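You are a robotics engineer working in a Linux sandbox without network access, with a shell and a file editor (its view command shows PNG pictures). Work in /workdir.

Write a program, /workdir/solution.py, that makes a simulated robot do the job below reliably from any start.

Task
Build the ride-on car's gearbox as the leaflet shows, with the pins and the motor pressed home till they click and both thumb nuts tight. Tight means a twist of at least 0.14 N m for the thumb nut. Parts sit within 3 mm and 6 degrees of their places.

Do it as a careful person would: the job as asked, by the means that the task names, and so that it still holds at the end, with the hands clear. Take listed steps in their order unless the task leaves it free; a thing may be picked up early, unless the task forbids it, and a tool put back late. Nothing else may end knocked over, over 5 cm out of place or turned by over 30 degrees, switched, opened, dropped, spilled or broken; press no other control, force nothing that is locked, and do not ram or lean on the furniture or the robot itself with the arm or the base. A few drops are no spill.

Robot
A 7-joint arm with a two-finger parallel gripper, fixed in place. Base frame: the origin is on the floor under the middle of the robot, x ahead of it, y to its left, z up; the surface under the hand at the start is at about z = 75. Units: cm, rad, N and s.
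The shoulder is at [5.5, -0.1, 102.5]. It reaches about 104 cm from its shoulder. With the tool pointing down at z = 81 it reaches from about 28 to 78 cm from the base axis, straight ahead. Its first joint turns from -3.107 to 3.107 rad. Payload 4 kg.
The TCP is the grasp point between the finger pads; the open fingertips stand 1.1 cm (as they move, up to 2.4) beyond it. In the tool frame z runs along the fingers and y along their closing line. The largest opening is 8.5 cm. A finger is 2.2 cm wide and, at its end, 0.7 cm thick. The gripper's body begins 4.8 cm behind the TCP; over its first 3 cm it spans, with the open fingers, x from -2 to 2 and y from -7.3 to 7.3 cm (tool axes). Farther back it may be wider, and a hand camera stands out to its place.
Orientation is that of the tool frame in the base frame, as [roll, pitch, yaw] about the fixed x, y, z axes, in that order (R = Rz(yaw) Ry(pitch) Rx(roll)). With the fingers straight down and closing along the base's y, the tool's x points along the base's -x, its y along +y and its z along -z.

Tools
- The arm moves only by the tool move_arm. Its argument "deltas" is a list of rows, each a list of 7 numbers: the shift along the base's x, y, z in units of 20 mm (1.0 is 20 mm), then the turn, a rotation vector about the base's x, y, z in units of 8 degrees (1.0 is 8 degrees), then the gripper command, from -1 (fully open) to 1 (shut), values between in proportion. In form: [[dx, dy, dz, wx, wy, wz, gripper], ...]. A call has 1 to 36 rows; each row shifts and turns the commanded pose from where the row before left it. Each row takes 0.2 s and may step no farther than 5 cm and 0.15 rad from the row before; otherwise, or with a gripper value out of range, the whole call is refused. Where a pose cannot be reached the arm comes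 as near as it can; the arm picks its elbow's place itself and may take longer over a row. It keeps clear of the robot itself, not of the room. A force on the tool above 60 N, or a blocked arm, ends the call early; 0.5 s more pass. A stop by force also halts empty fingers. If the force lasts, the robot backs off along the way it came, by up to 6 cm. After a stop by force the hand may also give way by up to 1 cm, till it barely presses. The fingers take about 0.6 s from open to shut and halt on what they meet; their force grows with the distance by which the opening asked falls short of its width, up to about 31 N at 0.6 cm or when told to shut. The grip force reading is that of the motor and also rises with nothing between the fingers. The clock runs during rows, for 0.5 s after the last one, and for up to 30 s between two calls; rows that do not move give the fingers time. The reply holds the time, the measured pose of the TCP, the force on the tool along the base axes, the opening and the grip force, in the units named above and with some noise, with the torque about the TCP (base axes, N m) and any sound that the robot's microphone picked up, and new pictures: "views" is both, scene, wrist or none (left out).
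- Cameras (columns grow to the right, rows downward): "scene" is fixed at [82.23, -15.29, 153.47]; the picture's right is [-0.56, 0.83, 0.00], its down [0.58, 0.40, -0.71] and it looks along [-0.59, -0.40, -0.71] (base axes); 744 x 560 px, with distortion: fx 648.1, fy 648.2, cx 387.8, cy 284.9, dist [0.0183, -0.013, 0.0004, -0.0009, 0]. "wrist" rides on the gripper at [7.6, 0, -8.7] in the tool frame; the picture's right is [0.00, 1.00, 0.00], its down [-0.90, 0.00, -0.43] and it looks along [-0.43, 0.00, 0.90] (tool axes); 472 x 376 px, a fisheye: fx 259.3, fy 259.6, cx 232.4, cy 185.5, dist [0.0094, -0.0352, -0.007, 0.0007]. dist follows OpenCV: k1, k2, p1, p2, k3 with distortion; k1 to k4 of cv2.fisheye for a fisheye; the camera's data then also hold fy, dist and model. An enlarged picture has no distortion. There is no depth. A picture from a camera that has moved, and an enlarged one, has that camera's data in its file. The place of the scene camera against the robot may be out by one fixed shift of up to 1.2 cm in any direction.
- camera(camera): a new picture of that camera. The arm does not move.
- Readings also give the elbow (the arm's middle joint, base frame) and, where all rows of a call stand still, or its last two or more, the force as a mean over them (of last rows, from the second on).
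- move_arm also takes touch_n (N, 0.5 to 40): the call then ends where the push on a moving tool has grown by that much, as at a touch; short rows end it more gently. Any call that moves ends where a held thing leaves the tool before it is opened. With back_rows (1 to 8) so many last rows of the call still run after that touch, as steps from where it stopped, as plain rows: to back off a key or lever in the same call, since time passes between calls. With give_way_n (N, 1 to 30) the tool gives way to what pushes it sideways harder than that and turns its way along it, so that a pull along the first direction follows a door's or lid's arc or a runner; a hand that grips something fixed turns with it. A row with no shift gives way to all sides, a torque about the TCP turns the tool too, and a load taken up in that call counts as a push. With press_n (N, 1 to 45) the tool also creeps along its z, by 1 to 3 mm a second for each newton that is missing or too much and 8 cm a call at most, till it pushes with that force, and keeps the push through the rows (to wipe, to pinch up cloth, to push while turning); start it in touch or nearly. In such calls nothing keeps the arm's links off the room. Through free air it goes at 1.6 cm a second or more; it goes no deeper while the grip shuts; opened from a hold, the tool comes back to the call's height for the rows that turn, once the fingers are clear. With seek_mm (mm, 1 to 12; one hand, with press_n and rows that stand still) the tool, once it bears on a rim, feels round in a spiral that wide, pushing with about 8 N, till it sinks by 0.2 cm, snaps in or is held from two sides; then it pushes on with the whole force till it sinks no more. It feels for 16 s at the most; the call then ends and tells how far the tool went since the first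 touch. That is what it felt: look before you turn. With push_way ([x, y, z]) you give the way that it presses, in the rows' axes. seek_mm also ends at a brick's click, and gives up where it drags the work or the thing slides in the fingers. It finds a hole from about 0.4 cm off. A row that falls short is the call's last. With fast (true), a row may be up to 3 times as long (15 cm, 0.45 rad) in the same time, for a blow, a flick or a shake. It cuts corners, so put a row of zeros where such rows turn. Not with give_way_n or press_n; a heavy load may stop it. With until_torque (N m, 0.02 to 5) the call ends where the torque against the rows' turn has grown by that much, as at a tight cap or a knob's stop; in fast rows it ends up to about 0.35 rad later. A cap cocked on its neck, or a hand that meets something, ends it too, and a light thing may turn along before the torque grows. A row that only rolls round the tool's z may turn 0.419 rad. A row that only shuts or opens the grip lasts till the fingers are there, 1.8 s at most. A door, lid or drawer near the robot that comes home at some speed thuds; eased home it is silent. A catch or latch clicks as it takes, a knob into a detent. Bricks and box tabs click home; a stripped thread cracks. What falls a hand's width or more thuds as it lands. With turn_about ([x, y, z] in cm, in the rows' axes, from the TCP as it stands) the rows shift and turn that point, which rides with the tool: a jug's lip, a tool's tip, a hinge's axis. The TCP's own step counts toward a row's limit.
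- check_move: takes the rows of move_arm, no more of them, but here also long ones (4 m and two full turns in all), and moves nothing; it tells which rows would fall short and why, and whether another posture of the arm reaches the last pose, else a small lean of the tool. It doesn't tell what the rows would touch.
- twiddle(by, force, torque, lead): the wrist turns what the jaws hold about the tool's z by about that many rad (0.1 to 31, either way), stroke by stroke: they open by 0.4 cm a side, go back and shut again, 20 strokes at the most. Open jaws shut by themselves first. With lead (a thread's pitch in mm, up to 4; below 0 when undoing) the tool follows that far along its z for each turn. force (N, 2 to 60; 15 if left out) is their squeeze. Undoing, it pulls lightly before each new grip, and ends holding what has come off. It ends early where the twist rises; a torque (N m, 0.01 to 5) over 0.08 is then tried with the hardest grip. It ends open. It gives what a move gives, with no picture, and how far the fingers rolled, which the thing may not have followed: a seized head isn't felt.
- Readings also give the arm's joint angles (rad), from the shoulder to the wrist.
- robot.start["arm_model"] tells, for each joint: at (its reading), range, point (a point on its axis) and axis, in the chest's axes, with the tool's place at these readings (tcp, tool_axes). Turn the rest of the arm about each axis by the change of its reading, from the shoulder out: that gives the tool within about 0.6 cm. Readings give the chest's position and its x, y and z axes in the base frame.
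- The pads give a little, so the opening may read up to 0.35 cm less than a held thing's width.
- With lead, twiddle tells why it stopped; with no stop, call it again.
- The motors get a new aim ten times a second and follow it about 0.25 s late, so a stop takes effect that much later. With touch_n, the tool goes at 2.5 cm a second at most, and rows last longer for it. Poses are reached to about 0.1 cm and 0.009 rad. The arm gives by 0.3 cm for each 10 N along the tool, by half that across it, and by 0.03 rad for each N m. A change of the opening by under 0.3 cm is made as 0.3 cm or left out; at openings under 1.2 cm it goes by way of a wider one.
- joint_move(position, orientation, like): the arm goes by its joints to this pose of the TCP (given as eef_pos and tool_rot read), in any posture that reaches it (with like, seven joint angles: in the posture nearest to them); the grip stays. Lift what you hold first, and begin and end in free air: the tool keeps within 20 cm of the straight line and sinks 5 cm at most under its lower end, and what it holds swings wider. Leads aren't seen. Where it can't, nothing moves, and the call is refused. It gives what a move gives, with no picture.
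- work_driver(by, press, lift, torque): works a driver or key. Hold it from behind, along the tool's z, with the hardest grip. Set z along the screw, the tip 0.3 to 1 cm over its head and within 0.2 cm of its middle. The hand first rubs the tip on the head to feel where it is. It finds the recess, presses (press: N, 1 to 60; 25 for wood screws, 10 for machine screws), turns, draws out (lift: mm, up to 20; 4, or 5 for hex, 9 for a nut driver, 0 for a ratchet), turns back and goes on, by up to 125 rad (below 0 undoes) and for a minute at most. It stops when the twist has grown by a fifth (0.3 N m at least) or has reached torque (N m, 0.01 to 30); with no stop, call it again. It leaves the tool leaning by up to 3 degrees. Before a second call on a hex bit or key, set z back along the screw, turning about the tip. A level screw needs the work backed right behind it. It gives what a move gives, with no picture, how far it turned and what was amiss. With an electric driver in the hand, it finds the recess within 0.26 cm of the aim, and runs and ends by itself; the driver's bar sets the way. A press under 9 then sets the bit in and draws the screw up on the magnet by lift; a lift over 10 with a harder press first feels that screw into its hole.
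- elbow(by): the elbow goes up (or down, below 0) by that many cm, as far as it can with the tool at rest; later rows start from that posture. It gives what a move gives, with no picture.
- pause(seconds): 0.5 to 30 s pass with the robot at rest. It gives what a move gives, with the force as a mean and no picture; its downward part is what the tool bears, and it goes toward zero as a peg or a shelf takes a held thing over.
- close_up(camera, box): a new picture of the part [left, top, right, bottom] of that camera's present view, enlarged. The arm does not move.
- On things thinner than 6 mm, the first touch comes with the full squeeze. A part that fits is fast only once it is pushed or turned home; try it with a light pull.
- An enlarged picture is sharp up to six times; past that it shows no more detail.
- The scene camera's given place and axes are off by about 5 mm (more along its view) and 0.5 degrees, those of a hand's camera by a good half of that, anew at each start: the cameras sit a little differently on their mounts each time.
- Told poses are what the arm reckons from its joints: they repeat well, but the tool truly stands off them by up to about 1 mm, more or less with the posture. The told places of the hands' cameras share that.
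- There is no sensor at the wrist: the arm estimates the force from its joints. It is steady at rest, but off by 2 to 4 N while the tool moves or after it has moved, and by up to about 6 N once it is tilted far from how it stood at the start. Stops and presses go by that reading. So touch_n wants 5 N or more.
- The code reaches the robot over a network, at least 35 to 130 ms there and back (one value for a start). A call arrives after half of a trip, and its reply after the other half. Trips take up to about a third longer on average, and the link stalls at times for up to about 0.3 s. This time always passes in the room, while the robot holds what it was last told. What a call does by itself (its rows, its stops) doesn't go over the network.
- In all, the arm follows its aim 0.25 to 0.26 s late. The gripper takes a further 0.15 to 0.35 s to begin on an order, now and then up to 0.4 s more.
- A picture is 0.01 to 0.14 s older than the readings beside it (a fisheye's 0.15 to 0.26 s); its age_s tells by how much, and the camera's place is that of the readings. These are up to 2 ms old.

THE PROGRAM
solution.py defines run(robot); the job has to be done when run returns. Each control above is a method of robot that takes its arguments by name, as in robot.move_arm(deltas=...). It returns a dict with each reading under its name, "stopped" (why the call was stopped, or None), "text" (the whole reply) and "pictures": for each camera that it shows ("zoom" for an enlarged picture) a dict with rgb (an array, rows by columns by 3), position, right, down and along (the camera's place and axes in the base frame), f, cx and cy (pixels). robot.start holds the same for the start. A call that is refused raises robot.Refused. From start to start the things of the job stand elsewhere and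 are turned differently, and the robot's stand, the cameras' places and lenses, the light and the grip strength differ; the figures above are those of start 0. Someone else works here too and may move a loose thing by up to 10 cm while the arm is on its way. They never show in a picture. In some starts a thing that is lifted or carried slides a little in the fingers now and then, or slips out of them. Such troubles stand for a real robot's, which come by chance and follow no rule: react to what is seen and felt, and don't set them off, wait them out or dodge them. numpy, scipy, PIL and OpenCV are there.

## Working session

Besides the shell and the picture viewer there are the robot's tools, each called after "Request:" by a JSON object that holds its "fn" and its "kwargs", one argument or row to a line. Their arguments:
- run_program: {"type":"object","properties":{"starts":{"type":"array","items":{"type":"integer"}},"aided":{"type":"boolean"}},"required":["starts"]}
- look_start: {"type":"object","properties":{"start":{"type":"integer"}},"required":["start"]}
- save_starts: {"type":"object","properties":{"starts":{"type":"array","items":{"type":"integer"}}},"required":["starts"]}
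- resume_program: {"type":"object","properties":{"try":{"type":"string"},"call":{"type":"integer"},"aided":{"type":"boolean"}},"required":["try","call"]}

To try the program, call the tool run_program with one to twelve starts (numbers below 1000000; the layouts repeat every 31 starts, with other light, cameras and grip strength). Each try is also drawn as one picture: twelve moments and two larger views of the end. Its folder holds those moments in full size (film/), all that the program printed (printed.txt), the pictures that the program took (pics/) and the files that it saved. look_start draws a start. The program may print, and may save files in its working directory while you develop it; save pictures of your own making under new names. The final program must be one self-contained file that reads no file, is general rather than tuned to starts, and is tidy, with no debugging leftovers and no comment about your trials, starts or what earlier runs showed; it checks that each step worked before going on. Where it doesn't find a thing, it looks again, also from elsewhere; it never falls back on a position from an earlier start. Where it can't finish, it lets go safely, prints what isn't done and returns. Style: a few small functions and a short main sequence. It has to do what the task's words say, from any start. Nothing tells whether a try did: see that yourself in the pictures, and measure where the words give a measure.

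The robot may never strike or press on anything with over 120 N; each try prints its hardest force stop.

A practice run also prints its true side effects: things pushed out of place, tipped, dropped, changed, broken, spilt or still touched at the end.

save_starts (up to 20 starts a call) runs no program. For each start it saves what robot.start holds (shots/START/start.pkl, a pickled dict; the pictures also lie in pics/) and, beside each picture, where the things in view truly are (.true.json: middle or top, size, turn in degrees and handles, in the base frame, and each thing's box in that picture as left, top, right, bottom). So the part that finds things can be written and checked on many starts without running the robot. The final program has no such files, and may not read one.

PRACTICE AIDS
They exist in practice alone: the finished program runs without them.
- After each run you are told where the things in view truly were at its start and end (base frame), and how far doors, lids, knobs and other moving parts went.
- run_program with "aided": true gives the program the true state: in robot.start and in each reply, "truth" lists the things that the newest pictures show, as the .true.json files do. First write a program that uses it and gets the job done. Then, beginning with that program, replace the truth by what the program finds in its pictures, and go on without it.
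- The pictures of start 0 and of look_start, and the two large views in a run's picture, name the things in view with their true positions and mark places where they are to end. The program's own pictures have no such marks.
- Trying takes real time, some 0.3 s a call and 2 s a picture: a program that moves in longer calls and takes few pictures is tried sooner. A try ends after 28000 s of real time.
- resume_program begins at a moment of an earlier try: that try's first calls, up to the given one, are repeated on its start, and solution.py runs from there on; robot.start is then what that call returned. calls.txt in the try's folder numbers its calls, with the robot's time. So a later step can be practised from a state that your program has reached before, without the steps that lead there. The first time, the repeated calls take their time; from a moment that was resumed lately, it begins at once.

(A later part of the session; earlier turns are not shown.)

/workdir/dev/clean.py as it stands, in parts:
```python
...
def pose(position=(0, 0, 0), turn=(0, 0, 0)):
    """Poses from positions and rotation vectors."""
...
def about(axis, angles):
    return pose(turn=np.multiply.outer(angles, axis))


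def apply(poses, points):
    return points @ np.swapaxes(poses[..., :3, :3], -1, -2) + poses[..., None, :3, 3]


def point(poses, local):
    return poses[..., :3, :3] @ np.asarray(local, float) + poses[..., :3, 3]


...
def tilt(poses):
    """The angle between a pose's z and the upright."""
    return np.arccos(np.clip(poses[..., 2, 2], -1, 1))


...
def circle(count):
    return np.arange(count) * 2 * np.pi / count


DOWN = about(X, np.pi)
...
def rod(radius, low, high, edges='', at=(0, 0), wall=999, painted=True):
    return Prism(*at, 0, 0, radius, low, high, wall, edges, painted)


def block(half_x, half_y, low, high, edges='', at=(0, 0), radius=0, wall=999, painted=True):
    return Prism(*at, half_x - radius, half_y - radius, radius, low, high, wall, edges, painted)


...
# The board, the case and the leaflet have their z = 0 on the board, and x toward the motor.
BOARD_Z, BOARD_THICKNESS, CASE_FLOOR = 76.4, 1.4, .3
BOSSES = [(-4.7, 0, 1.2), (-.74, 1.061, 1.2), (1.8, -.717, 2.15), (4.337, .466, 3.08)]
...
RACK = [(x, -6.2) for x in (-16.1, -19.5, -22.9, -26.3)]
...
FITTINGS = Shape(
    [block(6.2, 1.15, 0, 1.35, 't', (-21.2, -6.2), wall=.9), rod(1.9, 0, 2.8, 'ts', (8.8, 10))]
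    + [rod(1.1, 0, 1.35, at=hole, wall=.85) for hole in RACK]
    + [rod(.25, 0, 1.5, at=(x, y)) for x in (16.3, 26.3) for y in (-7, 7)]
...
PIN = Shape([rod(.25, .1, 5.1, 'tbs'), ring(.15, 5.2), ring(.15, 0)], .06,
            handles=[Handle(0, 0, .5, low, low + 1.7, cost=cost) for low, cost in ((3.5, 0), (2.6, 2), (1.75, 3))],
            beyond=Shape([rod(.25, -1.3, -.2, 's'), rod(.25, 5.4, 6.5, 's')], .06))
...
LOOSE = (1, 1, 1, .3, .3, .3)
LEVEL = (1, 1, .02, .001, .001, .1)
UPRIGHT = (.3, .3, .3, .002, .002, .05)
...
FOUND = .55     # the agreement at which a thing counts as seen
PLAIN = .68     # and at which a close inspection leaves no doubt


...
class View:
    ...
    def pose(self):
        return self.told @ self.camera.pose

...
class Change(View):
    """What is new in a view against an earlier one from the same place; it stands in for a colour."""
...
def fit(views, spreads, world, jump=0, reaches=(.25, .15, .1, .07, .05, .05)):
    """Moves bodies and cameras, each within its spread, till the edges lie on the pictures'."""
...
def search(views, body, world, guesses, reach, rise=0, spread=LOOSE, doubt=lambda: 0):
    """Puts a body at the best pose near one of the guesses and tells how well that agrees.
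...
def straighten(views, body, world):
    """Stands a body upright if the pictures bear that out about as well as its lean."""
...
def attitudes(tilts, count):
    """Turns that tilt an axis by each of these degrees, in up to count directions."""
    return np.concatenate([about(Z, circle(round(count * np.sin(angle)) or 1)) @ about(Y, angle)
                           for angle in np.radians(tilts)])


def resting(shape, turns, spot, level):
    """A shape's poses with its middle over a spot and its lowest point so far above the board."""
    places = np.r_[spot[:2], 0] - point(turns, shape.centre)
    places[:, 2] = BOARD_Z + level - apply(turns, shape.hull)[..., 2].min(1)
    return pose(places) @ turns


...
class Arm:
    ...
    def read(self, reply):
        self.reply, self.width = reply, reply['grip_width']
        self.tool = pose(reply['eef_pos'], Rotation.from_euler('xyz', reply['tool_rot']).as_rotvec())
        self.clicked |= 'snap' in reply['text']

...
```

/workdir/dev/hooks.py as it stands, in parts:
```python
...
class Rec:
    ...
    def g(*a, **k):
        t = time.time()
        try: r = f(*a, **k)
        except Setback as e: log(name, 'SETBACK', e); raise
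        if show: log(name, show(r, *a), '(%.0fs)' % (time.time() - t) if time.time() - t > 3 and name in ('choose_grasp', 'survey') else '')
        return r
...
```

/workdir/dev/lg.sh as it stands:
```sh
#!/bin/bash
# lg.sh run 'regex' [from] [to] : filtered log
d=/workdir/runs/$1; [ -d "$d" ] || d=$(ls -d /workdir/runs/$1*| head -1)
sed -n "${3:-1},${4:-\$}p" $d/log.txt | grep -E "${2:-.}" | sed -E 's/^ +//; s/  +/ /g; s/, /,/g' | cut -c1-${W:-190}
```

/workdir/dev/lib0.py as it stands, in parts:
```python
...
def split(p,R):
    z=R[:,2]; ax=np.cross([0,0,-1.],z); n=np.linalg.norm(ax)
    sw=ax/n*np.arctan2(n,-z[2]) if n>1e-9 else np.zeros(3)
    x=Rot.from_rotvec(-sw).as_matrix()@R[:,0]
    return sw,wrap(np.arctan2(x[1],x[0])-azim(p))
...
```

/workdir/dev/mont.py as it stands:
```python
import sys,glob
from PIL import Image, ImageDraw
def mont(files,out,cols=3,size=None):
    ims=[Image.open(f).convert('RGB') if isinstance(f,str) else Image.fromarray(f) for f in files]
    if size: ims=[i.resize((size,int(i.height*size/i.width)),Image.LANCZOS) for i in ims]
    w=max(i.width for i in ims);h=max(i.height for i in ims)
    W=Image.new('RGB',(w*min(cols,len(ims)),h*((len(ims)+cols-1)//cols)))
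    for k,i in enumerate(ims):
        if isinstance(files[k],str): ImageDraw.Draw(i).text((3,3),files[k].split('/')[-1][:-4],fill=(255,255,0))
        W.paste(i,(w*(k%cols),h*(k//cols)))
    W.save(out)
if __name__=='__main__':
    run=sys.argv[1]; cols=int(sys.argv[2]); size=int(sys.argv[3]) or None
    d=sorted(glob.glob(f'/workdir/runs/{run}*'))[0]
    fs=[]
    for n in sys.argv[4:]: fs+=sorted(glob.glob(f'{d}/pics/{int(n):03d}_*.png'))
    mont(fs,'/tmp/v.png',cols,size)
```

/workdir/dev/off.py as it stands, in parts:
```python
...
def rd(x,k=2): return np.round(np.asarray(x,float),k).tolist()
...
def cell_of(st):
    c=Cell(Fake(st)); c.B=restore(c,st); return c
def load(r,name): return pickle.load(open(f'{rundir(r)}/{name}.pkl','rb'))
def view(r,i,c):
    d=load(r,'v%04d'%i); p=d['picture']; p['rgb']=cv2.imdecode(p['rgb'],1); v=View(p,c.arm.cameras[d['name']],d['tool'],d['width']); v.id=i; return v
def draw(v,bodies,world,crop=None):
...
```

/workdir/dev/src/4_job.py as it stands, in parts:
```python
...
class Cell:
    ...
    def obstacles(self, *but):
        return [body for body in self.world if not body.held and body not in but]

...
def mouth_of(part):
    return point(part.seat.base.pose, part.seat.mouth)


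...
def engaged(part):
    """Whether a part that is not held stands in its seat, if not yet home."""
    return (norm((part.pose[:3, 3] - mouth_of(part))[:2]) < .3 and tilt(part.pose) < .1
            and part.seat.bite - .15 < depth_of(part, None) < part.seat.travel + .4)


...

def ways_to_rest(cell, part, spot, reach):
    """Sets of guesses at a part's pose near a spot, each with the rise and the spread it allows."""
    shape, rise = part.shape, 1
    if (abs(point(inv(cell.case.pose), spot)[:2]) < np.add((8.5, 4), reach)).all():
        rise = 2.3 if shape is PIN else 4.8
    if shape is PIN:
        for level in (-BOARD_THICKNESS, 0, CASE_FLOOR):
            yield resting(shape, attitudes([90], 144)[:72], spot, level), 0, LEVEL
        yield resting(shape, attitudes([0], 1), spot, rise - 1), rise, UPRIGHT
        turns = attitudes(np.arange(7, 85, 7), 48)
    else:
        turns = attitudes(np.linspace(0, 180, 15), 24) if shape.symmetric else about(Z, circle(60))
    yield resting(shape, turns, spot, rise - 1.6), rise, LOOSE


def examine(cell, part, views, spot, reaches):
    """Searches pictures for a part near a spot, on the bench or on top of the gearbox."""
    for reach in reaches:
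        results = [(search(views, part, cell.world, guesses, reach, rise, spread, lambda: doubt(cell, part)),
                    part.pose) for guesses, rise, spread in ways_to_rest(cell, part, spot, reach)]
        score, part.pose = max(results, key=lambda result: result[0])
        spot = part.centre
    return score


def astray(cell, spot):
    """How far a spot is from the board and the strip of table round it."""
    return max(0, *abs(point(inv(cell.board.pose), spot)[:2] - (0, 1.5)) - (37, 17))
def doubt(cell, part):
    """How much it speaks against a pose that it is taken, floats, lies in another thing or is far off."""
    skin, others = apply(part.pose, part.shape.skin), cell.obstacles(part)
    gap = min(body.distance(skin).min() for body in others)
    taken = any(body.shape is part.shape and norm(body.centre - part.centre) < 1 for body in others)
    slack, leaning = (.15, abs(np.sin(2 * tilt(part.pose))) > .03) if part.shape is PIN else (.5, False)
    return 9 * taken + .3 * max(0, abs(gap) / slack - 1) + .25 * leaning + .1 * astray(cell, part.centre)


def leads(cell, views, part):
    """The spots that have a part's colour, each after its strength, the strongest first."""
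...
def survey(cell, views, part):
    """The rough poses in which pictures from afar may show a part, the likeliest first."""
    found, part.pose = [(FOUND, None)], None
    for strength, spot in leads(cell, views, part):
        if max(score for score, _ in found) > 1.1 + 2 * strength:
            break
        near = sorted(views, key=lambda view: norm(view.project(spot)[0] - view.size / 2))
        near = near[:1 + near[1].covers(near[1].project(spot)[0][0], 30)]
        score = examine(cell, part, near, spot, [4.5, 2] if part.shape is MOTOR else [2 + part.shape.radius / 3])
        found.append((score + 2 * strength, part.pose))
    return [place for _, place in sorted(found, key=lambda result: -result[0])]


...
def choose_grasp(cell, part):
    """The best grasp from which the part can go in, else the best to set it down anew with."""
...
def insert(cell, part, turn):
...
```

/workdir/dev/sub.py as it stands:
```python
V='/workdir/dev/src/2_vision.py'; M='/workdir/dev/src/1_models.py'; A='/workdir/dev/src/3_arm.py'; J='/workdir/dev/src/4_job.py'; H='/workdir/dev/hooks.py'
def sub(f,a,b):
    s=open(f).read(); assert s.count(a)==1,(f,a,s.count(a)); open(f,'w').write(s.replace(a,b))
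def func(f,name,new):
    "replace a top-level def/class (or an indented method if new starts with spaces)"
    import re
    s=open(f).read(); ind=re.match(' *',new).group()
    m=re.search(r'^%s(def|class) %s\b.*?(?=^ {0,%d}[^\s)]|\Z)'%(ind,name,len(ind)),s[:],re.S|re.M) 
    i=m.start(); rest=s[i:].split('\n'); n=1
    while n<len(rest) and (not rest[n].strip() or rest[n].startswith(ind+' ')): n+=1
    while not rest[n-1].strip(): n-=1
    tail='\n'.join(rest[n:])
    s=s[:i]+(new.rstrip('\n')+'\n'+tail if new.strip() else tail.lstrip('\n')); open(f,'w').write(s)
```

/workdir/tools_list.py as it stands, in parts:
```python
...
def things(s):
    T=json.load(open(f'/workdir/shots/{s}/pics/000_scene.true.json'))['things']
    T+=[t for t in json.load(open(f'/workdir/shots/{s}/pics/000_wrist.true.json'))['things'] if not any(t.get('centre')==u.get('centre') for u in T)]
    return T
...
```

```bash
cd /workdir; python3 - <<'E'
import sys; sys.path.insert(0,'/workdir/dev')
from sub import *
func(J,'ways_to_rest','''def ways_to_rest(cell, part, spot, reach):
    """Sets of guesses at a part's pose near a spot, each with the reach, rise and spread it allows."""
    shape, seat = part.shape, part.seat
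    sockets = [(point(cell.board.pose, (*hole, 0)), 0) for hole in RACK if shape is PIN]
    sockets += [(mouth_of(part) - seat.travel / 2 * Z, seat.travel / 2)] if part is cell.to_do[0] else []
    for foot, rise in sockets:
        if norm((foot - spot)[:2]) < reach + 1:
            yield (pose(foot - cell.case.pose[:3, 3]) @ cell.case.pose)[None], 0, rise, UPRIGHT
    skin = np.concatenate([apply(body.pose, body.shape.skin) for body in cell.obstacles(part, cell.leaflet)])
    top = skin[norm((skin - spot)[:, :2], axis=1) < reach + shape.radius, 2].max(initial=BOARD_Z) - BOARD_Z
    turns = attitudes(np.linspace(0, 180, 15), 24) if shape.symmetric else about(Z, circle(60))
    if shape is PIN:
        for level in (0, CASE_FLOOR, -BOARD_THICKNESS, RACK_TOP):
            yield resting(shape, attitudes([90], 144)[:72], spot, level), reach, 0, LEVEL
            yield resting(shape, attitudes([0], 1), spot, level), reach, 0, UPRIGHT
        turns, top = attitudes(np.arange(7, 85, 7), 48), min(top, 2)
    for level in np.arange(-.6, min(top, 6) + .5, 2):
        yield resting(shape, turns, spot, level), reach, 1, LOOSE
''')
func(J,'examine','''def examine(cell, part, views, spot, reaches):
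    """Searches pictures for a part near a spot, on the bench or on top of other things."""
    for reach in reaches:
        results = []
        for way in ways_to_rest(cell, part, spot, reach):
            results.append((search(views, part, cell.world, *way, lambda: doubt(cell, part)), part.pose))
            if results[-1][0] > SURE:
                break
        score, part.pose = max(results, key=lambda result: result[0])
        spot = part.centre
    return score
''')
sub(J,'''    skin, others = apply(part.pose, part.shape.skin), cell.obstacles(part)
''','''    if part is cell.to_do[0] and engaged(part):
        return -.2
    skin, others = apply(part.pose, part.shape.skin), cell.obstacles(part)
''')
sub(V,'''PLAIN = .68     # and at which a close inspection leaves no doubt
''','''PLAIN = .68     # at which a close inspection bears it out
SURE = 1.1      # and at which no other pose needs to be tried
''')
sub(M,"BOARD_Z, BOARD_THICKNESS, CASE_FLOOR = 76.4, 1.4, .3","BOARD_Z, BOARD_THICKNESS, CASE_FLOOR, RACK_TOP = 76.4, 1.4, .3, 1.35")
sub(M,"block(6.2, 1.15, 0, 1.35, 't'","block(6.2, 1.15, 0, RACK_TOP, 't'")
sub(M,"rod(1.1, 0, 1.35, at=hole","rod(1.1, 0, RACK_TOP, at=hole")
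sub(J,"> 1.1 + 2 * strength","> SURE + 2 * strength")
E
cat > dev/b_pin.py <<'E'
"bench on 021 drops: b_pin.py mode(close|far|grasp) [regex] [-p]"
from off import *
import re
from multiprocessing import Pool
def samples():
    for d in sorted(glob.glob('/workdir/runs/021_start*'),key=lambda d:int(d.split('start')[1])):
        r=os.path.basename(d); D=load(r,'drops')
        for i,s in enumerate(D): yield f'{r[9:]}.{i}',r,s,[x['truth'] for x in D[:i]]
def setup(r,s,earlier):
    c=cell_of(s['state']); b=c.B[s['pin']]; c.to_do=[b]+[p for p in c.to_do if p is not b]
    for p,t in zip([p for p in c.pins if p.pose is None and p is not b],earlier):
        if t[2]<20 or t[2]>160: p.pose=pose(np.array(t[1])-2.6*Z)
    return c,b
def err(b,t): return norm(b.centre-t[1]),abs(abs(90-np.degrees(tilt(b.pose)))-abs(90-t[2]))
def close(a):
    k,r,s,earlier=a; c,b=setup(r,s,earlier); vs=[view(r,i,c) for i in s['close']]; t=s['truth']; t0=time.time()
    sc=examine(c,b,vs,s['spot'],[2]); d=doubt(c,b); e0=err(b,t)
    ok=verify(c,b,vs,s['spot']) if 'verify' in globals() else None
    if ok is None:
        fit(vs,{b:(.3,.3,.3,.1,.1,.1)},c.world,reaches=(.1,.07,.05,.05))
        if tilt(b.pose)<.2: straighten(vs,b,c.world)
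    e=err(b,t); pickle.dump((b.pose,[draw(v,[b],c.world) for v in vs]),open(f'/tmp/bp_{k}.pkl','wb'))
    return e[0]>.25 or e[1]>5 or sc<PLAIN,'%s %s t%d s%.2f d%.2f e%.2f %.0fdeg (%.2f %.0f) %.0fs'%(k,rd(point(inv(c.case.pose),t[1]),1),t[2],sc,d,*e,*e0,time.time()-t0)
def far(a):
    k,r,s,earlier=a; c,b=setup(r,s,earlier); t=s['truth']; t0=time.time()
    vs=[Change(view(r,i,c),view(r,j,c)) for i,j in zip(s['new'],s['old'])]; L=leads(c,vs,b); d=[norm((x-t[1])[:2]) for _,x in L]
    return not d or min(d)>2.5,'%s %s t%d '%(k,rd(point(inv(c.case.pose),t[1]),1),t[2])+' '.join('%.2f%s'%(x[0],'*%.1f'%e if e<2.5 else '') for x,e in zip(L,d))
if __name__=='__main__':
    C=[a for a in samples() if re.search(sys.argv[2] if len(sys.argv)>2 else '',a[0])]
    R=Pool(2).map(globals()[sys.argv[1]],C,1)
    for bad,txt in R: print('BAD' if bad else 'ok ',txt)
    print(sum(b for b,_ in R),'bad of',len(R))
E
cd dev; export OMP_NUM_THREADS=1; time python3 b_pin.py far; time python3 b_pin.py close
```

```text
ok  0.0 [-11.6, -1.7, 0.2] t90 0.86*1.1 0.42 0.35 0.30 0.27 0.23
ok  0.1 [-15.7, -1.8, 0.2] t90 0.67*0.3 0.37 0.31 0.30 0.27 0.26
ok  0.2 [-11.8, -5.0, 0.2] t90 0.82 0.75*0.2 0.60 0.59 0.47 0.44
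BAD 0.3 [-26.4, -6.1, 2.6] t0 0.54 0.39 0.37 0.31 0.26 0.25
ok  1.0 [-6.1, 0.3, 0.5] t90 0.87*0.6 0.85*2.4 0.85 0.65 0.58 0.38
ok  1.1 [0.5, 0.5, 0.5] t90 0.90 0.87*1.5 0.83*2.3 0.61 0.48 0.42
ok  1.2 [-9.8, -7.6, 0.2] t90 0.90*1.5 0.88*2.0 0.84 0.80 0.70 0.66
ok  1.3 [-27.9, -4.7, 1.5] t121 0.90*2.0 0.89*1.1 0.53 0.50 0.32 0.32
ok  2.0 [-13.7, -6.9, 1.3] t115 0.90 0.71 0.71*1.2 0.71 0.59 0.59
ok  2.1 [1.3, 1.4, 0.5] t90 0.78 0.69*1.9 0.68 0.64 0.64 0.64
BAD 2.2 [-22.9, -6.2, 2.6] t0 0.64 0.51 0.50 0.47 0.46 0.46
ok  2.3 [-21.4, -3.9, 1.1] t111 0.90*0.6 0.79*2.3 0.71 0.59 0.56 0.52
ok  4.0 [-4.7, -0.1, 4.6] t1 0.88 0.85*1.7 0.60 0.42 0.39 0.33
ok  4.1 [-2.1, 1.7, 0.5] t90 0.89*2.0 0.83 0.51 0.38 0.37 0.31
ok  4.2 [-1.6, -0.9, 0.5] t90 0.84 0.79*0.7 0.61*2.2 0.45 0.36 0.35
ok  4.3 [5.6, -2.0, 0.5] t90 0.88 0.84*1.4 0.72*1.7 0.57 0.42 0.38
ok  5.0 [-10.2, -3.4, 1.4] t61 0.93*0.9 0.79 0.53 0.47 0.46 0.43
ok  5.1 [-0.6, 1.1, 4.2] t1 0.88*2.4 0.81 0.80*0.4 0.65 0.51 0.41
ok  5.2 [1.1, -3.3, 0.5] t90 0.87 0.77*1.9 0.61 0.56 0.45 0.44*1.2
ok  5.3 [-2.9, -0.4, 0.5] t90 0.90 0.85*0.5 0.51 0.45 0.39 0.33
BAD 6.0 [-16.0, -6.2, 2.6] t0 0.44 0.39 0.34 0.33 0.31 0.28
ok  6.1 [-1.9, -0.4, 0.5] t90 0.84 0.80*0.7 0.57 0.52 0.25 0.23
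ok  6.2 [-0.8, -2.2, 0.5] t90 0.84 0.81 0.78*2.3 0.66*2.0 0.57 0.49
ok  6.3 [0.1, -0.6, 0.5] t90 0.91 0.81*0.5 0.55 0.37 0.36 0.36
ok  7.0 [-17.5, -10.7, 0.2] t90 0.83*1.8 0.78 0.75 0.42 0.42 0.32
ok  7.1 [-11.8, -3.2, 2.6] t0 0.80*0.9 0.68 0.56 0.55 0.50 0.45
ok  7.2 [-11.5, -0.9, 0.2] t90 0.89 0.84*2.0 0.83 0.76*1.3 0.44 0.35
BAD 7.3 [-11.3, -2.3, 0.8] t78 0.88 0.74 0.59 0.54 0.51 0.51
ok  8.0 [-10.1, -4.1, 0.2] t90 0.79 0.75*0.7 0.42 0.41 0.27 0.24
ok  8.1 [-11.1, -2.9, 0.2] t90 0.85 0.82 0.69*0.6 0.38 0.30 0.28
ok  8.2 [1.8, -0.6, 3.7] t2 0.91*2.0 0.85 0.83*0.7 0.49 0.37 0.34
BAD 8.3 [-26.3, -6.3, 2.6] t0 0.30 0.29 0.28 0.27 0.27 0.25
ok  10.0 [-11.8, -0.8, 0.2] t90 0.92 0.88*2.5 0.73 0.73 0.68 0.59
ok  10.1 [-18.5, -5.8, 4.2] t0 0.85*0.4 0.77 0.71 0.69 0.56 0.55
BAD 10.2 [-22.9, -6.4, 2.6] t0 0.63 0.62 0.60 0.58 0.57 0.55
ok  10.3 [-12.6, -2.8, 0.7] t80 0.88 0.78*1.1 0.70 0.70 0.66*1.5 0.63
ok  12.0 [-7.1, -0.9, 2.3] t84 0.95*1.3 0.88 0.63 0.50 0.49 0.31
ok  12.1 [-16.2, -1.9, 0.2] t90 0.85*1.6 0.79 0.69 0.65 0.60*2.2 0.57
ok  12.2 [-22.9, -6.2, 2.6] t0 0.38 0.38*1.9 0.35 0.27 0.25 0.24
ok  12.3 [3.2, 1.9, 0.5] t90 0.87*1.3 0.86*1.2 0.86 0.73 0.43 0.39
ok  16.0 [-4.5, -1.5, 0.5] t90 0.91 0.80*1.3 0.46 0.45*1.3 0.41 0.40
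BAD 16.1 [-19.5, -6.1, 2.6] t0 0.43 0.42 0.41 0.35 0.34 0.31
ok  16.2 [0.7, 0.9, 0.5] t90 0.89 0.86*0.7 0.66*2.1 0.47 0.45 0.36
ok  16.3 [-2.0, 2.2, 0.5] t90 0.89 0.82*0.9 0.77 0.76 0.71 0.70
ok  18.0 [-11.7, -6.7, 0.2] t90 0.82*1.4 0.69*1.7 0.43 0.31 0.25 0.22
ok  18.1 [-18.9, -6.0, 4.2] t0 0.94*0.1 0.47 0.38 0.33 0.30 0.26
ok  18.2 [-23.0, -6.3, 2.6] t3 0.56 0.49*0.9 0.45 0.43 0.43 0.41
ok  18.3 [-19.0, -3.8, 0.2] t90 0.77 0.76*0.6 0.76*2.3 0.57 0.46 0.41
7 bad of 48
ok  0.0 [-11.6, -1.7, 0.2] t90 s1.41 d0.00 e0.11 1deg (0.05 0) 2s
ok  0.1 [-15.7, -1.8, 0.2] t90 s1.56 d0.00 e0.05 0deg (0.04 0) 2s
ok  0.2 [-11.8, -5.0, 0.2] t90 s1.43 d0.00 e0.03 1deg (0.04 0) 2s
ok  0.3 [-26.4, -6.1, 2.6] t0 s1.00 d0.00 e0.04 0deg (0.04 0) 21s
ok  1.0 [-6.1, 0.3, 0.5] t90 s1.41 d0.00 e0.14 1deg (0.14 0) 5s
ok  1.1 [0.5, 0.5, 0.5] t90 s1.47 d0.00 e0.16 1deg (0.12 0) 5s
ok  1.2 [-9.8, -7.6, 0.2] t90 s1.53 d0.00 e0.04 0deg (0.04 0) 2s
ok  1.3 [-27.9, -4.7, 1.5] t121 s1.12 d0.31 e0.12 3deg (0.11 3) 14s
ok  2.0 [-13.7, -6.9, 1.3] t115 s1.19 d0.25 e0.09 0deg (0.10 0) 15s
ok  2.1 [1.3, 1.4, 0.5] t90 s1.23 d0.00 e0.25 1deg (0.22 0) 5s
ok  2.2 [-22.9, -6.2, 2.6] t0 s1.07 d0.00 e0.07 0deg (0.07 0) 21s
BAD 2.3 [-21.4, -3.9, 1.1] t111 s1.00 d0.00 e0.56 20deg (0.57 21) 22s
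BAD 4.0 [-4.7, -0.1, 4.6] t1 s0.96 d0.00 e0.97 1deg (0.93 1) 23s
BAD 4.1 [-2.1, 1.7, 0.5] t90 s0.99 d0.00 e0.26 1deg (0.25 0) 23s
ok  4.2 [-1.6, -0.9, 0.5] t90 s1.21 d0.00 e0.19 1deg (0.19 0) 4s
BAD 4.3 [5.6, -2.0, 0.5] t90 s1.27 d0.00 e0.33 1deg (0.31 0) 4s
ok  5.0 [-10.2, -3.4, 1.4] t61 s1.13 d0.25 e0.20 0deg (0.20 0) 23s
BAD 5.1 [-0.6, 1.1, 4.2] t1 s0.94 d0.00 e0.61 0deg (0.56 1) 24s
ok  5.2 [1.1, -3.3, 0.5] t90 s0.79 d0.00 e0.22 1deg (0.22 0) 23s
ok  5.3 [-2.9, -0.4, 0.5] t90 s1.19 d0.00 e0.19 0deg (0.18 0) 5s
ok  6.0 [-16.0, -6.2, 2.6] t0 s0.96 d0.00 e0.07 0deg (0.07 0) 22s
ok  6.1 [-1.9, -0.4, 0.5] t90 s1.09 d0.00 e0.13 0deg (0.17 0) 22s
BAD 6.2 [-0.8, -2.2, 0.5] t90 s1.15 d0.00 e1.79 0deg (1.78 0) 4s
BAD 6.3 [0.1, -0.6, 0.5] t90 s1.17 d0.00 e2.16 0deg (2.17 0) 4s
ok  7.0 [-17.5, -10.7, 0.2] t90 s1.54 d0.00 e0.11 0deg (0.08 0) 2s
ok  7.1 [-11.8, -3.2, 2.6] t0 s1.24 d0.00 e0.13 0deg (0.12 0) 3s
ok  7.2 [-11.5, -0.9, 0.2] t90 s1.25 d0.00 e0.10 0deg (0.10 0) 2s
BAD 7.3 [-11.3, -2.3, 0.8] t78 s1.03 d0.32 e0.60 10deg (0.63 12) 22s
ok  8.0 [-10.1, -4.1, 0.2] t90 s1.61 d0.00 e0.01 0deg (0.01 0) 2s
ok  8.1 [-11.1, -2.9, 0.2] t90 s1.71 d0.00 e0.04 0deg (0.03 0) 2s
ok  8.2 [1.8, -0.6, 3.7] t2 s1.13 d-0.20 e0.08 0deg (0.08 2) 0s
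ok  8.3 [-26.3, -6.3, 2.6] t0 s0.99 d0.00 e0.05 0deg (0.05 0) 21s
ok  10.0 [-11.8, -0.8, 0.2] t90 s1.50 d0.00 e0.15 0deg (0.15 0) 2s
ok  10.1 [-18.5, -5.8, 4.2] t0 s1.17 d0.10 e0.17 0deg (0.24 0) 8s
BAD 10.2 [-22.9, -6.4, 2.6] t0 s0.88 d0.00 e0.37 0deg (0.28 0) 21s
BAD 10.3 [-12.6, -2.8, 0.7] t80 s1.15 d0.00 e0.46 7deg (0.48 10) 2s
BAD 12.0 [-7.1, -0.9, 2.3] t84 s1.03 d0.00 e1.94 5deg (1.84 6) 23s
ok  12.1 [-16.2, -1.9, 0.2] t90 s1.56 d0.00 e0.03 0deg (0.04 0) 2s
ok  12.2 [-22.9, -6.2, 2.6] t0 s1.15 d0.00 e0.11 0deg (0.11 0) 0s
ok  12.3 [3.2, 1.9, 0.5] t90 s1.21 d0.00 e0.08 0deg (0.09 0) 5s
ok  16.0 [-4.5, -1.5, 0.5] t90 s1.22 d0.00 e0.09 0deg (0.09 0) 5s
ok  16.1 [-19.5, -6.1, 2.6] t0 s1.13 d0.00 e0.07 0deg (0.08 0) 0s
ok  16.2 [0.7, 0.9, 0.5] t90 s1.16 d0.00 e0.12 1deg (0.08 0) 5s
ok  16.3 [-2.0, 2.2, 0.5] t90 s1.31 d0.00 e0.11 1deg (0.12 0) 5s
ok  18.0 [-11.7, -6.7, 0.2] t90 s1.52 d0.00 e0.07 1deg (0.03 0) 2s
ok  18.1 [-18.9, -6.0, 4.2] t0 s1.50 d0.01 e0.12 0deg (0.24 0) 8s
ok  18.2 [-23.0, -6.3, 2.6] t3 s1.24 d0.00 e0.08 0deg (0.10 3) 0s
ok  18.3 [-19.0, -3.8, 0.2] t90 s1.09 d0.00 e0.07 1deg (0.07 0) 23s
11 bad of 48
real	0m4.420s
user	0m7.640s
sys	0m0.769s

real	4m0.212s
user	7m39.679s
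sys	0m2.038s
```

```bash
cd /workdir/dev; cat > v_pin.py <<'E'
from off import *
mont([im for k in sys.argv[1:] for im in pickle.load(open(f'/tmp/bp_{k}.pkl','rb'))[1]],'/tmp/v.png',6,260)
E
python3 v_pin.py 2.3 4.0 4.3 5.1 6.2 6.3 7.3 10.3 12.0 10.2
```

```text
(no output)
```

View /tmp/v.png

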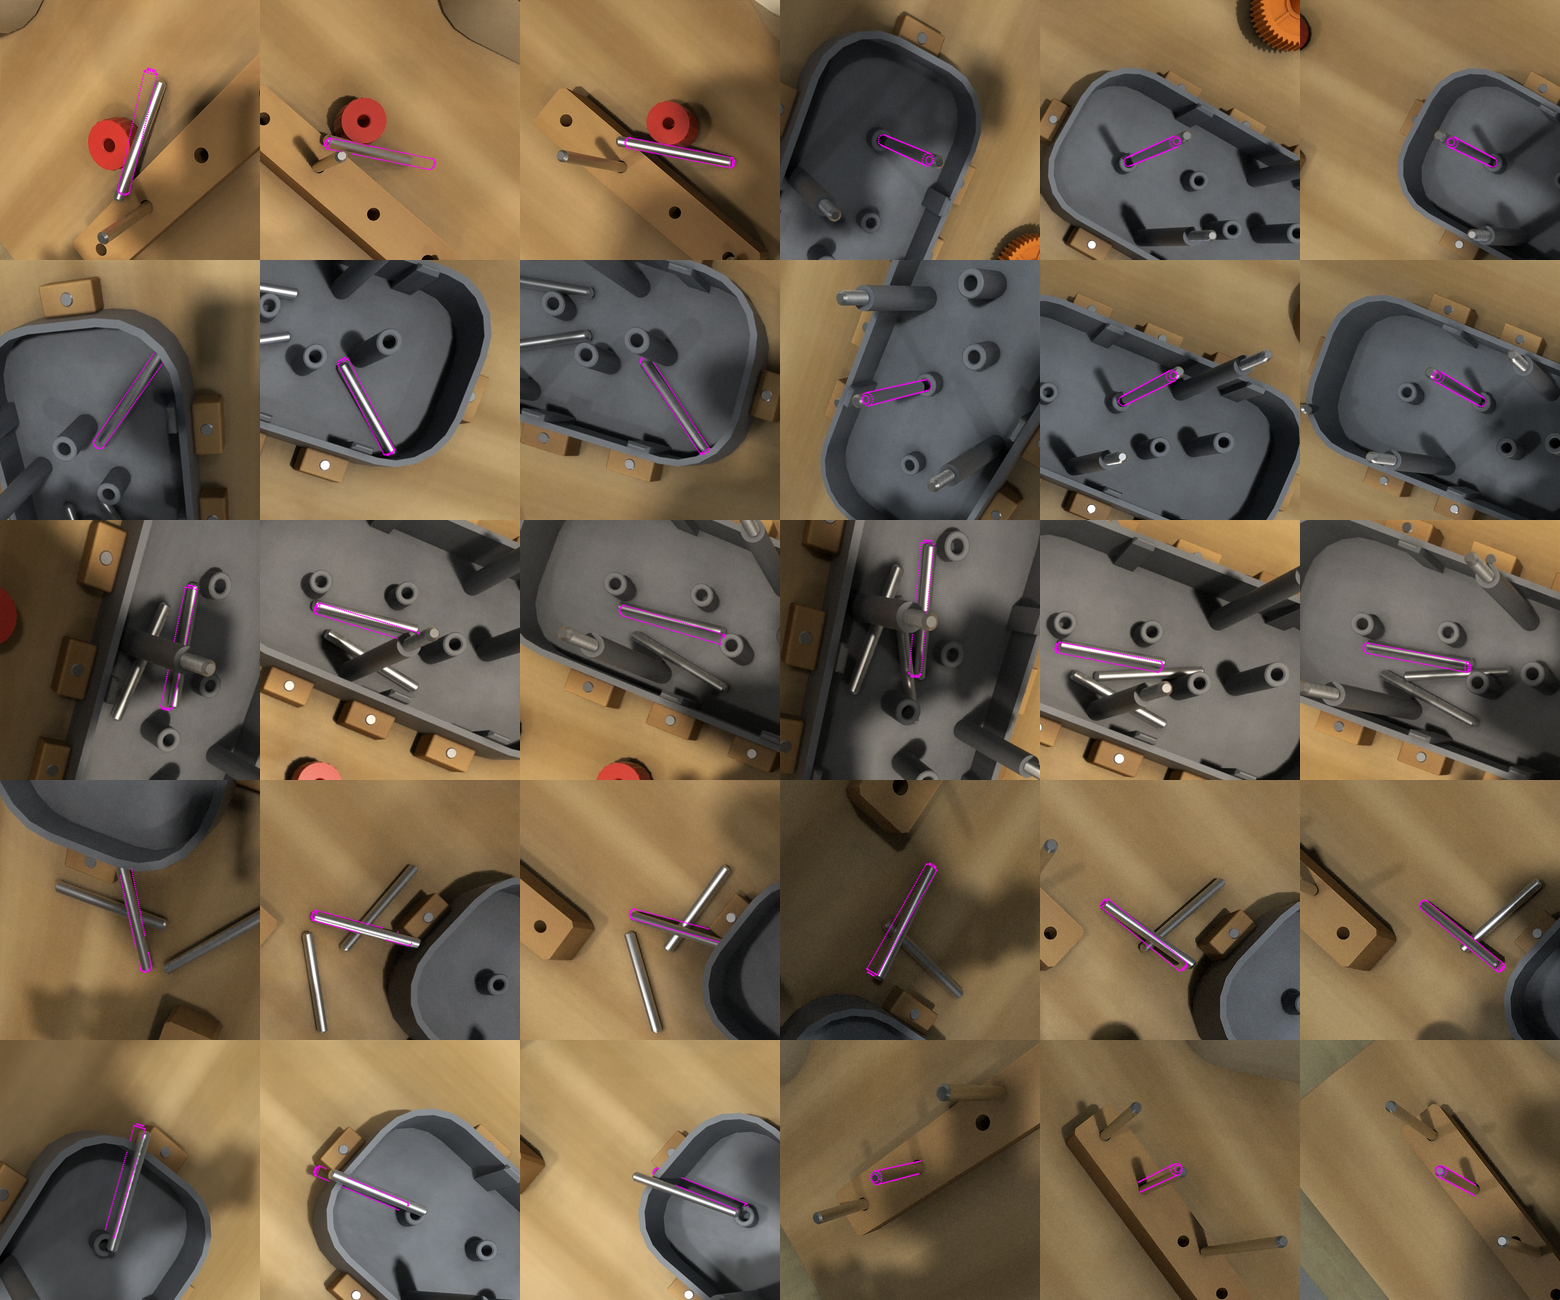

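```bash
cd /workdir/dev; cat >> b_pin.py <<'E'
E
python3 - <<'E'
s=open('/workdir/dev/b_pin.py').read()
s=s.replace("if __name__","""def grasp(a):
    k,r,s,earlier=a; c,b=setup(r,s,earlier); t=s['truth']; P=pickle.load(open(f'/tmp/bp_{k}.pkl','rb'))[0]; out=[]
    if t[2]<20: return False,k
    for clean.PLAY in (1.3,.9,.6):
        t0=time.time(); G=[]
        for b.pose in (P,P@pose(2*PIN.centre)@DOWN): G.append((choose_grasp(c,b),b.pose))
        g,b.pose=min(G,key=lambda x:x[0].cost)
        out.append('none' if g.tool is None else 'c%.1f lean%.0f slant%.0f z%.1f'%(g.cost,np.degrees(np.pi-tilt(g.tool)),np.degrees(np.pi-tilt(b.pose@g.tool)),point(g.tool,2*Z)[2]))
    return g.tool is None,'%s %s t%d '%(k,rd(point(inv(c.case.pose),t[1]),1),t[2])+' | '.join(out)+' %.0fs'%(time.time()-t0)
if __name__""")
open('/workdir/dev/b_pin.py','w').write(s)
E
export OMP_NUM_THREADS=1; time python3 b_pin.py grasp | grep -E "t[0-9]|bad"
```

```text
Still running in the background as job /tmp/bash_jobs.1000/c748d3f76b22 (pid 7930).
```

```bash
cat /tmp/bash_jobs.1000/c748d3f76b22/std*
```

```text
real	16m43.092s
user	32m15.051s
sys	0m23.481s
ok  0.0 [-11.6, -1.7, 0.2] t90 c10.4 lean90 slant1 z4.3 | c10.4 lean90 slant1 z4.3 | c10.4 lean90 slant1 z4.3 8s
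ok  0.1 [-15.7, -1.8, 0.2] t90 c7.6 lean54 slant36 z4.5 | c7.6 lean54 slant36 z4.5 | c7.6 lean54 slant36 z4.5 10s
ok  0.2 [-11.8, -5.0, 0.2] t90 c8.7 lean60 slant29 z4.1 | c8.6 lean60 slant29 z4.1 | c8.5 lean60 slant29 z4.1 16s
ok  1.0 [-6.1, 0.3, 0.5] t90 c14.5 lean90 slant1 z3.5 | c13.7 lean90 slant1 z3.5 | c13.4 lean90 slant1 z3.5 22s
BAD 1.1 [0.5, 0.5, 0.5] t90 none | none | none 8s
ok  1.2 [-9.8, -7.6, 0.2] t90 c7.7 lean60 slant30 z4.1 | c7.7 lean60 slant30 z4.1 | c7.7 lean60 slant30 z4.1 14s
ok  1.3 [-27.9, -4.7, 1.5] t121 c4.9 lean60 slant4 z4.1 | c5.3 lean54 slant2 z4.1 | c5.3 lean54 slant2 z4.1 31s
ok  2.0 [-13.7, -6.9, 1.3] t115 c7.9 lean42 slant26 z2.2 | c8.1 lean42 slant26 z2.1 | c8.8 lean60 slant14 z2.4 38s
BAD 2.1 [1.3, 1.4, 0.5] t90 none | none | none 9s
ok  2.3 [-21.4, -3.9, 1.1] t111 c5.1 lean42 slant49 z4.0 | c4.6 lean42 slant49 z4.0 | c4.4 lean42 slant49 z4.0 26s
BAD 4.1 [-2.1, 1.7, 0.5] t90 none | c16.2 lean102 slant11 z3.6 | none 19s
BAD 4.2 [-1.6, -0.9, 0.5] t90 none | none | none 18s
ok  4.3 [5.6, -2.0, 0.5] t90 c14.6 lean90 slant1 z2.6 | c14.0 lean90 slant1 z2.6 | c13.8 lean90 slant1 z2.6 10s
ok  5.0 [-10.2, -3.4, 1.4] t61 c6.3 lean36 slant27 z2.3 | c6.4 lean36 slant27 z2.3 | c6.5 lean30 slant36 z2.1 45s
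BAD 5.2 [1.1, -3.3, 0.5] t90 none | none | none 31s
BAD 5.3 [-2.9, -0.4, 0.5] t90 none | none | none 18s
ok  6.1 [-1.9, -0.4, 0.5] t90 none | c15.0 lean90 slant0 z3.5 | c14.2 lean90 slant0 z3.5 21s
ok  6.2 [-0.8, -2.2, 0.5] t90 none | none | c15.2 lean90 slant0 z3.5 18s
BAD 6.3 [0.1, -0.6, 0.5] t90 none | none | none 20s
ok  7.0 [-17.5, -10.7, 0.2] t90 c8.9 lean54 slant36 z4.2 | c8.9 lean54 slant36 z4.2 | c8.9 lean54 slant36 z4.2 8s
ok  7.2 [-11.5, -0.9, 0.2] t90 c10.9 lean84 slant6 z4.4 | c12.6 lean84 slant6 z4.4 | c8.6 lean60 slant30 z4.3 15s
BAD 7.3 [-11.3, -2.3, 0.8] t78 none | none | none 23s
ok  8.0 [-10.1, -4.1, 0.2] t90 c8.0 lean72 slant18 z4.1 | c8.0 lean72 slant18 z4.1 | c8.0 lean72 slant18 z4.1 10s
ok  8.1 [-11.1, -2.9, 0.2] t90 c10.4 lean90 slant0 z4.3 | c10.4 lean90 slant0 z4.3 | c10.4 lean90 slant0 z4.3 17s
ok  10.0 [-11.8, -0.8, 0.2] t90 c10.8 lean84 slant6 z4.4 | c10.7 lean84 slant6 z4.4 | c10.5 lean84 slant6 z4.4 22s
ok  10.3 [-12.6, -2.8, 0.7] t80 c11.8 lean72 slant21 z3.2 | c11.6 lean90 slant3 z4.3 | c11.0 lean90 slant3 z4.3 20s
ok  12.0 [-7.1, -0.9, 2.3] t84 c12.9 lean90 slant1 z3.5 | c13.0 lean90 slant1 z3.5 | c13.1 lean90 slant1 z3.5 21s
ok  12.1 [-16.2, -1.9, 0.2] t90 c9.7 lean42 slant48 z3.3 | c9.7 lean42 slant48 z3.3 | c9.7 lean42 slant48 z3.3 17s
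BAD 12.3 [3.2, 1.9, 0.5] t90 none | none | none 24s
BAD 16.0 [-4.5, -1.5, 0.5] t90 none | c12.3 lean66 slant24 z2.9 | none 31s
BAD 16.2 [0.7, 0.9, 0.5] t90 none | none | none 19s
ok  16.3 [-2.0, 2.2, 0.5] t90 c7.7 lean48 slant43 z4.1 | c7.7 lean48 slant43 z4.1 | c7.9 lean48 slant43 z4.1 18s
ok  18.0 [-11.7, -6.7, 0.2] t90 c7.6 lean66 slant23 z4.4 | c7.6 lean66 slant23 z4.4 | c7.6 lean66 slant23 z4.4 7s
BAD 18.3 [-19.0, -3.8, 0.2] t90 none | none | none 19s
12 bad of 48
```

```bash
cd /workdir; for s in 42 46; do n=$(grep -n "left the tool\|slipped" runs/022_start$s/log.txt | head -1 | cut -d: -f1); W=200 dev/lg.sh 022_start$s 'choose_grasp|pick|=====|SETBACK|check|inspect|!|lower|gap|drag|set_down|leads' $((n-4)) $((n+40)) | head -16; c=$(sed -n "${n}p" runs/022_start$s/log.txt | grep -oE '#[0-9]+' | tr -d '#'); grep -E "#($((c-2))|$((c-1))|$c) " runs/022_start$s/raw.txt | cut -c1-110; done; echo; n=$(grep -n "met something" runs/022_start47/log.txt | head -1 | cut -d: -f1); W=200 dev/lg.sh 022_start47 . $((n-5)) $((n+12)); for s in 39 49; do  W=150 dev/lg.sh 022_start$s 'SETBACK|inspect False' ; done
```

```text
120 #33 inspect True pin 1 [-16.21,-6.12,-0.05] t0.0 y138.4 ERR@33 [0.1,-0.1,-0.1] tilt 0/0 
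120 #33 choose_grasp pin 1 cost 0.09 lean 0 slant 0 w 0.5 at [-0.0,0.0,5.89] twist 40 
143 #39 ! stopped in row 6: the held thing left the tool; the commanded pose is now the measured one
145 #39 pick SETBACK it slipped out of the fingers
145 #39 attempt SETBACK it slipped out of the fingers
164 #48 inspect True pin 1 [-16.25,-6.13,-0.06] t0.0 y141.6 ERR@48 [0.2,-0.1,-0.1] tilt 0/0 
164 #48 choose_grasp pin 1 cost 0.13 lean 0 slant 0 w 0.5 at [-0.0,0.0,5.89] twist 40 
187 #53 pick w 0.49 hand [-0.05,-0.0,5.9] ax [0.0,0.0,-1.0] 
194 #59 measure_gap hand [0.02,0.02,5.86] ax [-0.005,0.001,-1.0] ERR@59 [0.1,-0.1,-0.0] tilt 0/0 
207 #71 lower 0.52 of 0.30 off [0.06,-0.05] lag 0.47 F [-0.4,2.1,9.5] 
207 #72 ! heard: snap
208 #72 lower 0.99 of 1.20 off [0.07,-0.07] lag 0.60 F [-0.7,4.7,13.7] CLICK 
213 #77 check [-4.71,0.01,0.21] t0.3 y148.7 left -0.09 off [0.01,-0.01] ERR@77 [0.1,-0.1,-0.1] tilt 0/1 
213 #77 ===== pin 2
229 #83 inspect True pin 2 [-19.63,-6.12,-0.19] t0.0 y-116.0 ERR@83 [0.2,-0.1,-0.1] tilt 0/0 
229 #83 choose_grasp pin 2 cost 0.31 lean 0 slant 0 w 0.5 at [-0.0,0.0,5.89] twist 38 
   142 #37 move_arm 15 [53.17, -39.31, 82.25] F [-0.1, 2.5, 2.3] w 1.8 q [-0.7, 0.9, -0.1, 1.1, 0.0, 1.1, 0.7]
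   143 #38 move_arm 3 [53.18, -39.31, 82.24] F [0.1, 2.5, 2.4] w 0.49 q [-0.7, 0.9, -0.1, 1.1, 0.0, 1.1, 0.7] 
   145 #39 move_arm 6 [53.26, -39.36, 85.22] F [-0.2, 0.6, -1.4] w 0.0 q [-0.7, 0.9, -0.1, 1.1, 0.0, 1.1, 0.7]
479 #224 inspect True blue gear [34.49,6.81,-1.27] t11.1 y-2.3 ERR@224 [0.0,-0.0,0.0] tilt 11/11 
479 #224 choose_grasp blue gear cost 1.23 lean 0 slant 11 w 1.3 at [-0.0,-0.0,4.29] twist -9 
493 #229 ! stopped in row 6: the held thing left the tool; the commanded pose is now the measured one
494 #229 pick SETBACK it slipped out of the fingers
494 #229 attempt SETBACK it slipped out of the fingers
516 #238 inspect True blue gear [34.59,6.8,-1.32] t10.2 y-4.2 ERR@238 [-0.1,0.0,-0.0] tilt 10/11 
516 #238 choose_grasp blue gear cost 1.28 lean 0 slant 10 w 1.3 at [-0.0,-0.0,4.29] twist 8 
532 #243 pick w 1.31 hand [-0.02,-0.0,4.28] ax [0.0,0.0,-1.0] 
539 #249 measure_gap hand [-0.01,0.01,4.26] ax [0.007,0.008,-1.0] ERR@249 [-0.1,-0.0,0.0] tilt 0/2 
547 #255 lower 0.46 of 0.30 off [-0.05,0.03] lag -0.04 F [0.7,-1.0,0.9] 
557 #261 lower 4.24 of 4.35 off [0.0,-0.0] lag 0.38 F [1.3,0.1,7.5] 
562 #266 check [-0.73,1.06,1.18] t0.3 y78.0 left 0.05 off [0.01,0.01] ERR@266 [-0.0,0.0,0.0] tilt 0/0 
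562 #266 ===== orange gear
577 #272 inspect True orange gear [13.68,-9.49,-0.05] t0.1 y-54.0 ERR@272 [-0.0,-0.0,-0.0] tilt 0/0 
577 #272 choose_grasp orange gear cost 1.11 lean 0 slant 0 w 1.3 at [0.0,-0.0,4.29] twist -70 
596 #277 pick w 1.23 hand [-0.0,-0.0,4.4] ax [-0.0,0.0,-1.0] 
   491 #227 move_arm 15 [1.5, -52.3, 79.45] F [0.8, -1.5, 0.1] w 2.6 q [-1.7, 0.8, 0.2, 1.5, -0.4, 0.9, 0.2] [
   493 #228 move_arm 3 [1.5, -52.32, 79.46] F [0.7, -1.7, 0.1] w 1.23 q [-1.7, 0.8, 0.2, 1.5, -0.4, 0.9, 0.1] 
   494 #229 move_arm 6 [1.51, -52.3, 82.46] F [2.1, 0.7, -3.1] w 0.0 q [-1.7, 0.8, 0.2, 1.5, -0.4, 1.0, 0.1] [

713 #366 fit141 [362,364,366] thumb nut 1 d[-0.0,-0.0,-0.0] r0.1 a[1.69,1.51,1.62]
713 #366 fit142 [362,364,366] thumb nut 1 d[-0.01,-0.0,-0.0] r0.0 a[1.68,1.53,1.59]
713 #366 inspect True thumb nut 1 [-35.51,1.35,-1.49] t0.1 y27.7 ERR@366 [0.0,0.0,-0.1] tilt 0/0 
713 #366 choose_grasp thumb nut 1 cost 2.75 lean 24 slant 24 w 2.2 at [-0.25,0.0,2.84] twist -2 
722 #368 fit143 [368] thumb nut 1 d[-0.03,-0.02,0.01] r0.1 a[1.58]
725 #369 pick SETBACK the fingers met something
725 #369 attempt SETBACK the fingers met something
748 #379 search144 thumb nut 1 [375,377,379] score 1.59 [-35.49,1.36,-1.44] t1.2 y171.8 4.7s
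748 #379 fit145 [375,377,379] thumb nut 1 d[-0.0,-0.0,-0.0] r0.1 a[1.71,1.4,1.66]
748 #379 fit146 [375,377,379] thumb nut 1 d[-0.01,-0.01,-0.0] r0.0 a[1.71,1.46,1.62]
748 #379 inspect True thumb nut 1 [-35.51,1.36,-1.45] t0.1 y22.7 ERR@379 [0.0,0.0,-0.1] tilt 0/0 
748 #379 choose_grasp thumb nut 1 cost 2.92 lean 24 slant 24 w 2.2 at [-0.23,0.0,2.79] twist -2 
757 #381 fit147 [381] thumb nut 1 d[-0.01,0.0,0.01] r0.1 a[1.58]
764 #384 pick w 2.20 hand [-0.92,-0.0,2.57] ax [0.407,0.0,-0.914] 
769 #386 fit148 [386] case d[0.02,-0.05,0.0] r0.0 a[0.05]
769 #387 fit149 [387] thumb nut 1 d[0.0,0.01,0.0] r0.1 a[0.65]
769 #387 fit150 [387] thumb nut 1 d[0.1,0.06,-0.06] r0.5 a[0.9]
771 #390 fit151 [390] case d[0.0,-0.0,0.0] r0.0 a[0.06] | cover d[-0.0,0.0,-0.0] r0.0 a[0.59] | scene d[-0.06,-0.04,0.0] r0.0
424 #204 pick SETBACK it is no longer there
424 #204 attempt SETBACK it is no longer there
445 #214 inspect False output gear [32.95,5.67,3.12] t103.5 y179.8 ERR@214 [10.1,3.8,3.3] tilt 104/0 
486 #228 inspect False output gear [41.75,1.28,-1.48] t0.2 y14.6 ERR@228 [0.0,-0.0,-0.0] tilt 0/0 
518 #239 inspect False output gear [41.76,1.31,-1.51] t0.5 y-142.5 ERR@239 [0.1,-0.0,-0.0] tilt 0/0 
582 #259 pick SETBACK it is no longer there
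582 #259 attempt SETBACK it is no longer there
601 #268 inspect False output gear [20.12,13.23,3.61] t114.8 y-93.9 ERR@268 [23.2,7.5,3.6] tilt 115/0 
865 #402 pick SETBACK it is no longer there
865 #402 attempt SETBACK it is no longer there
515 #243 pick SETBACK it is no longer there
515 #243 attempt SETBACK it is no longer there
537 #252 inspect False orange gear [19.38,-3.06,1.4] t63.1 y81.1 ERR@252 [5.5,1.9,0.7] tilt 63/0 
```

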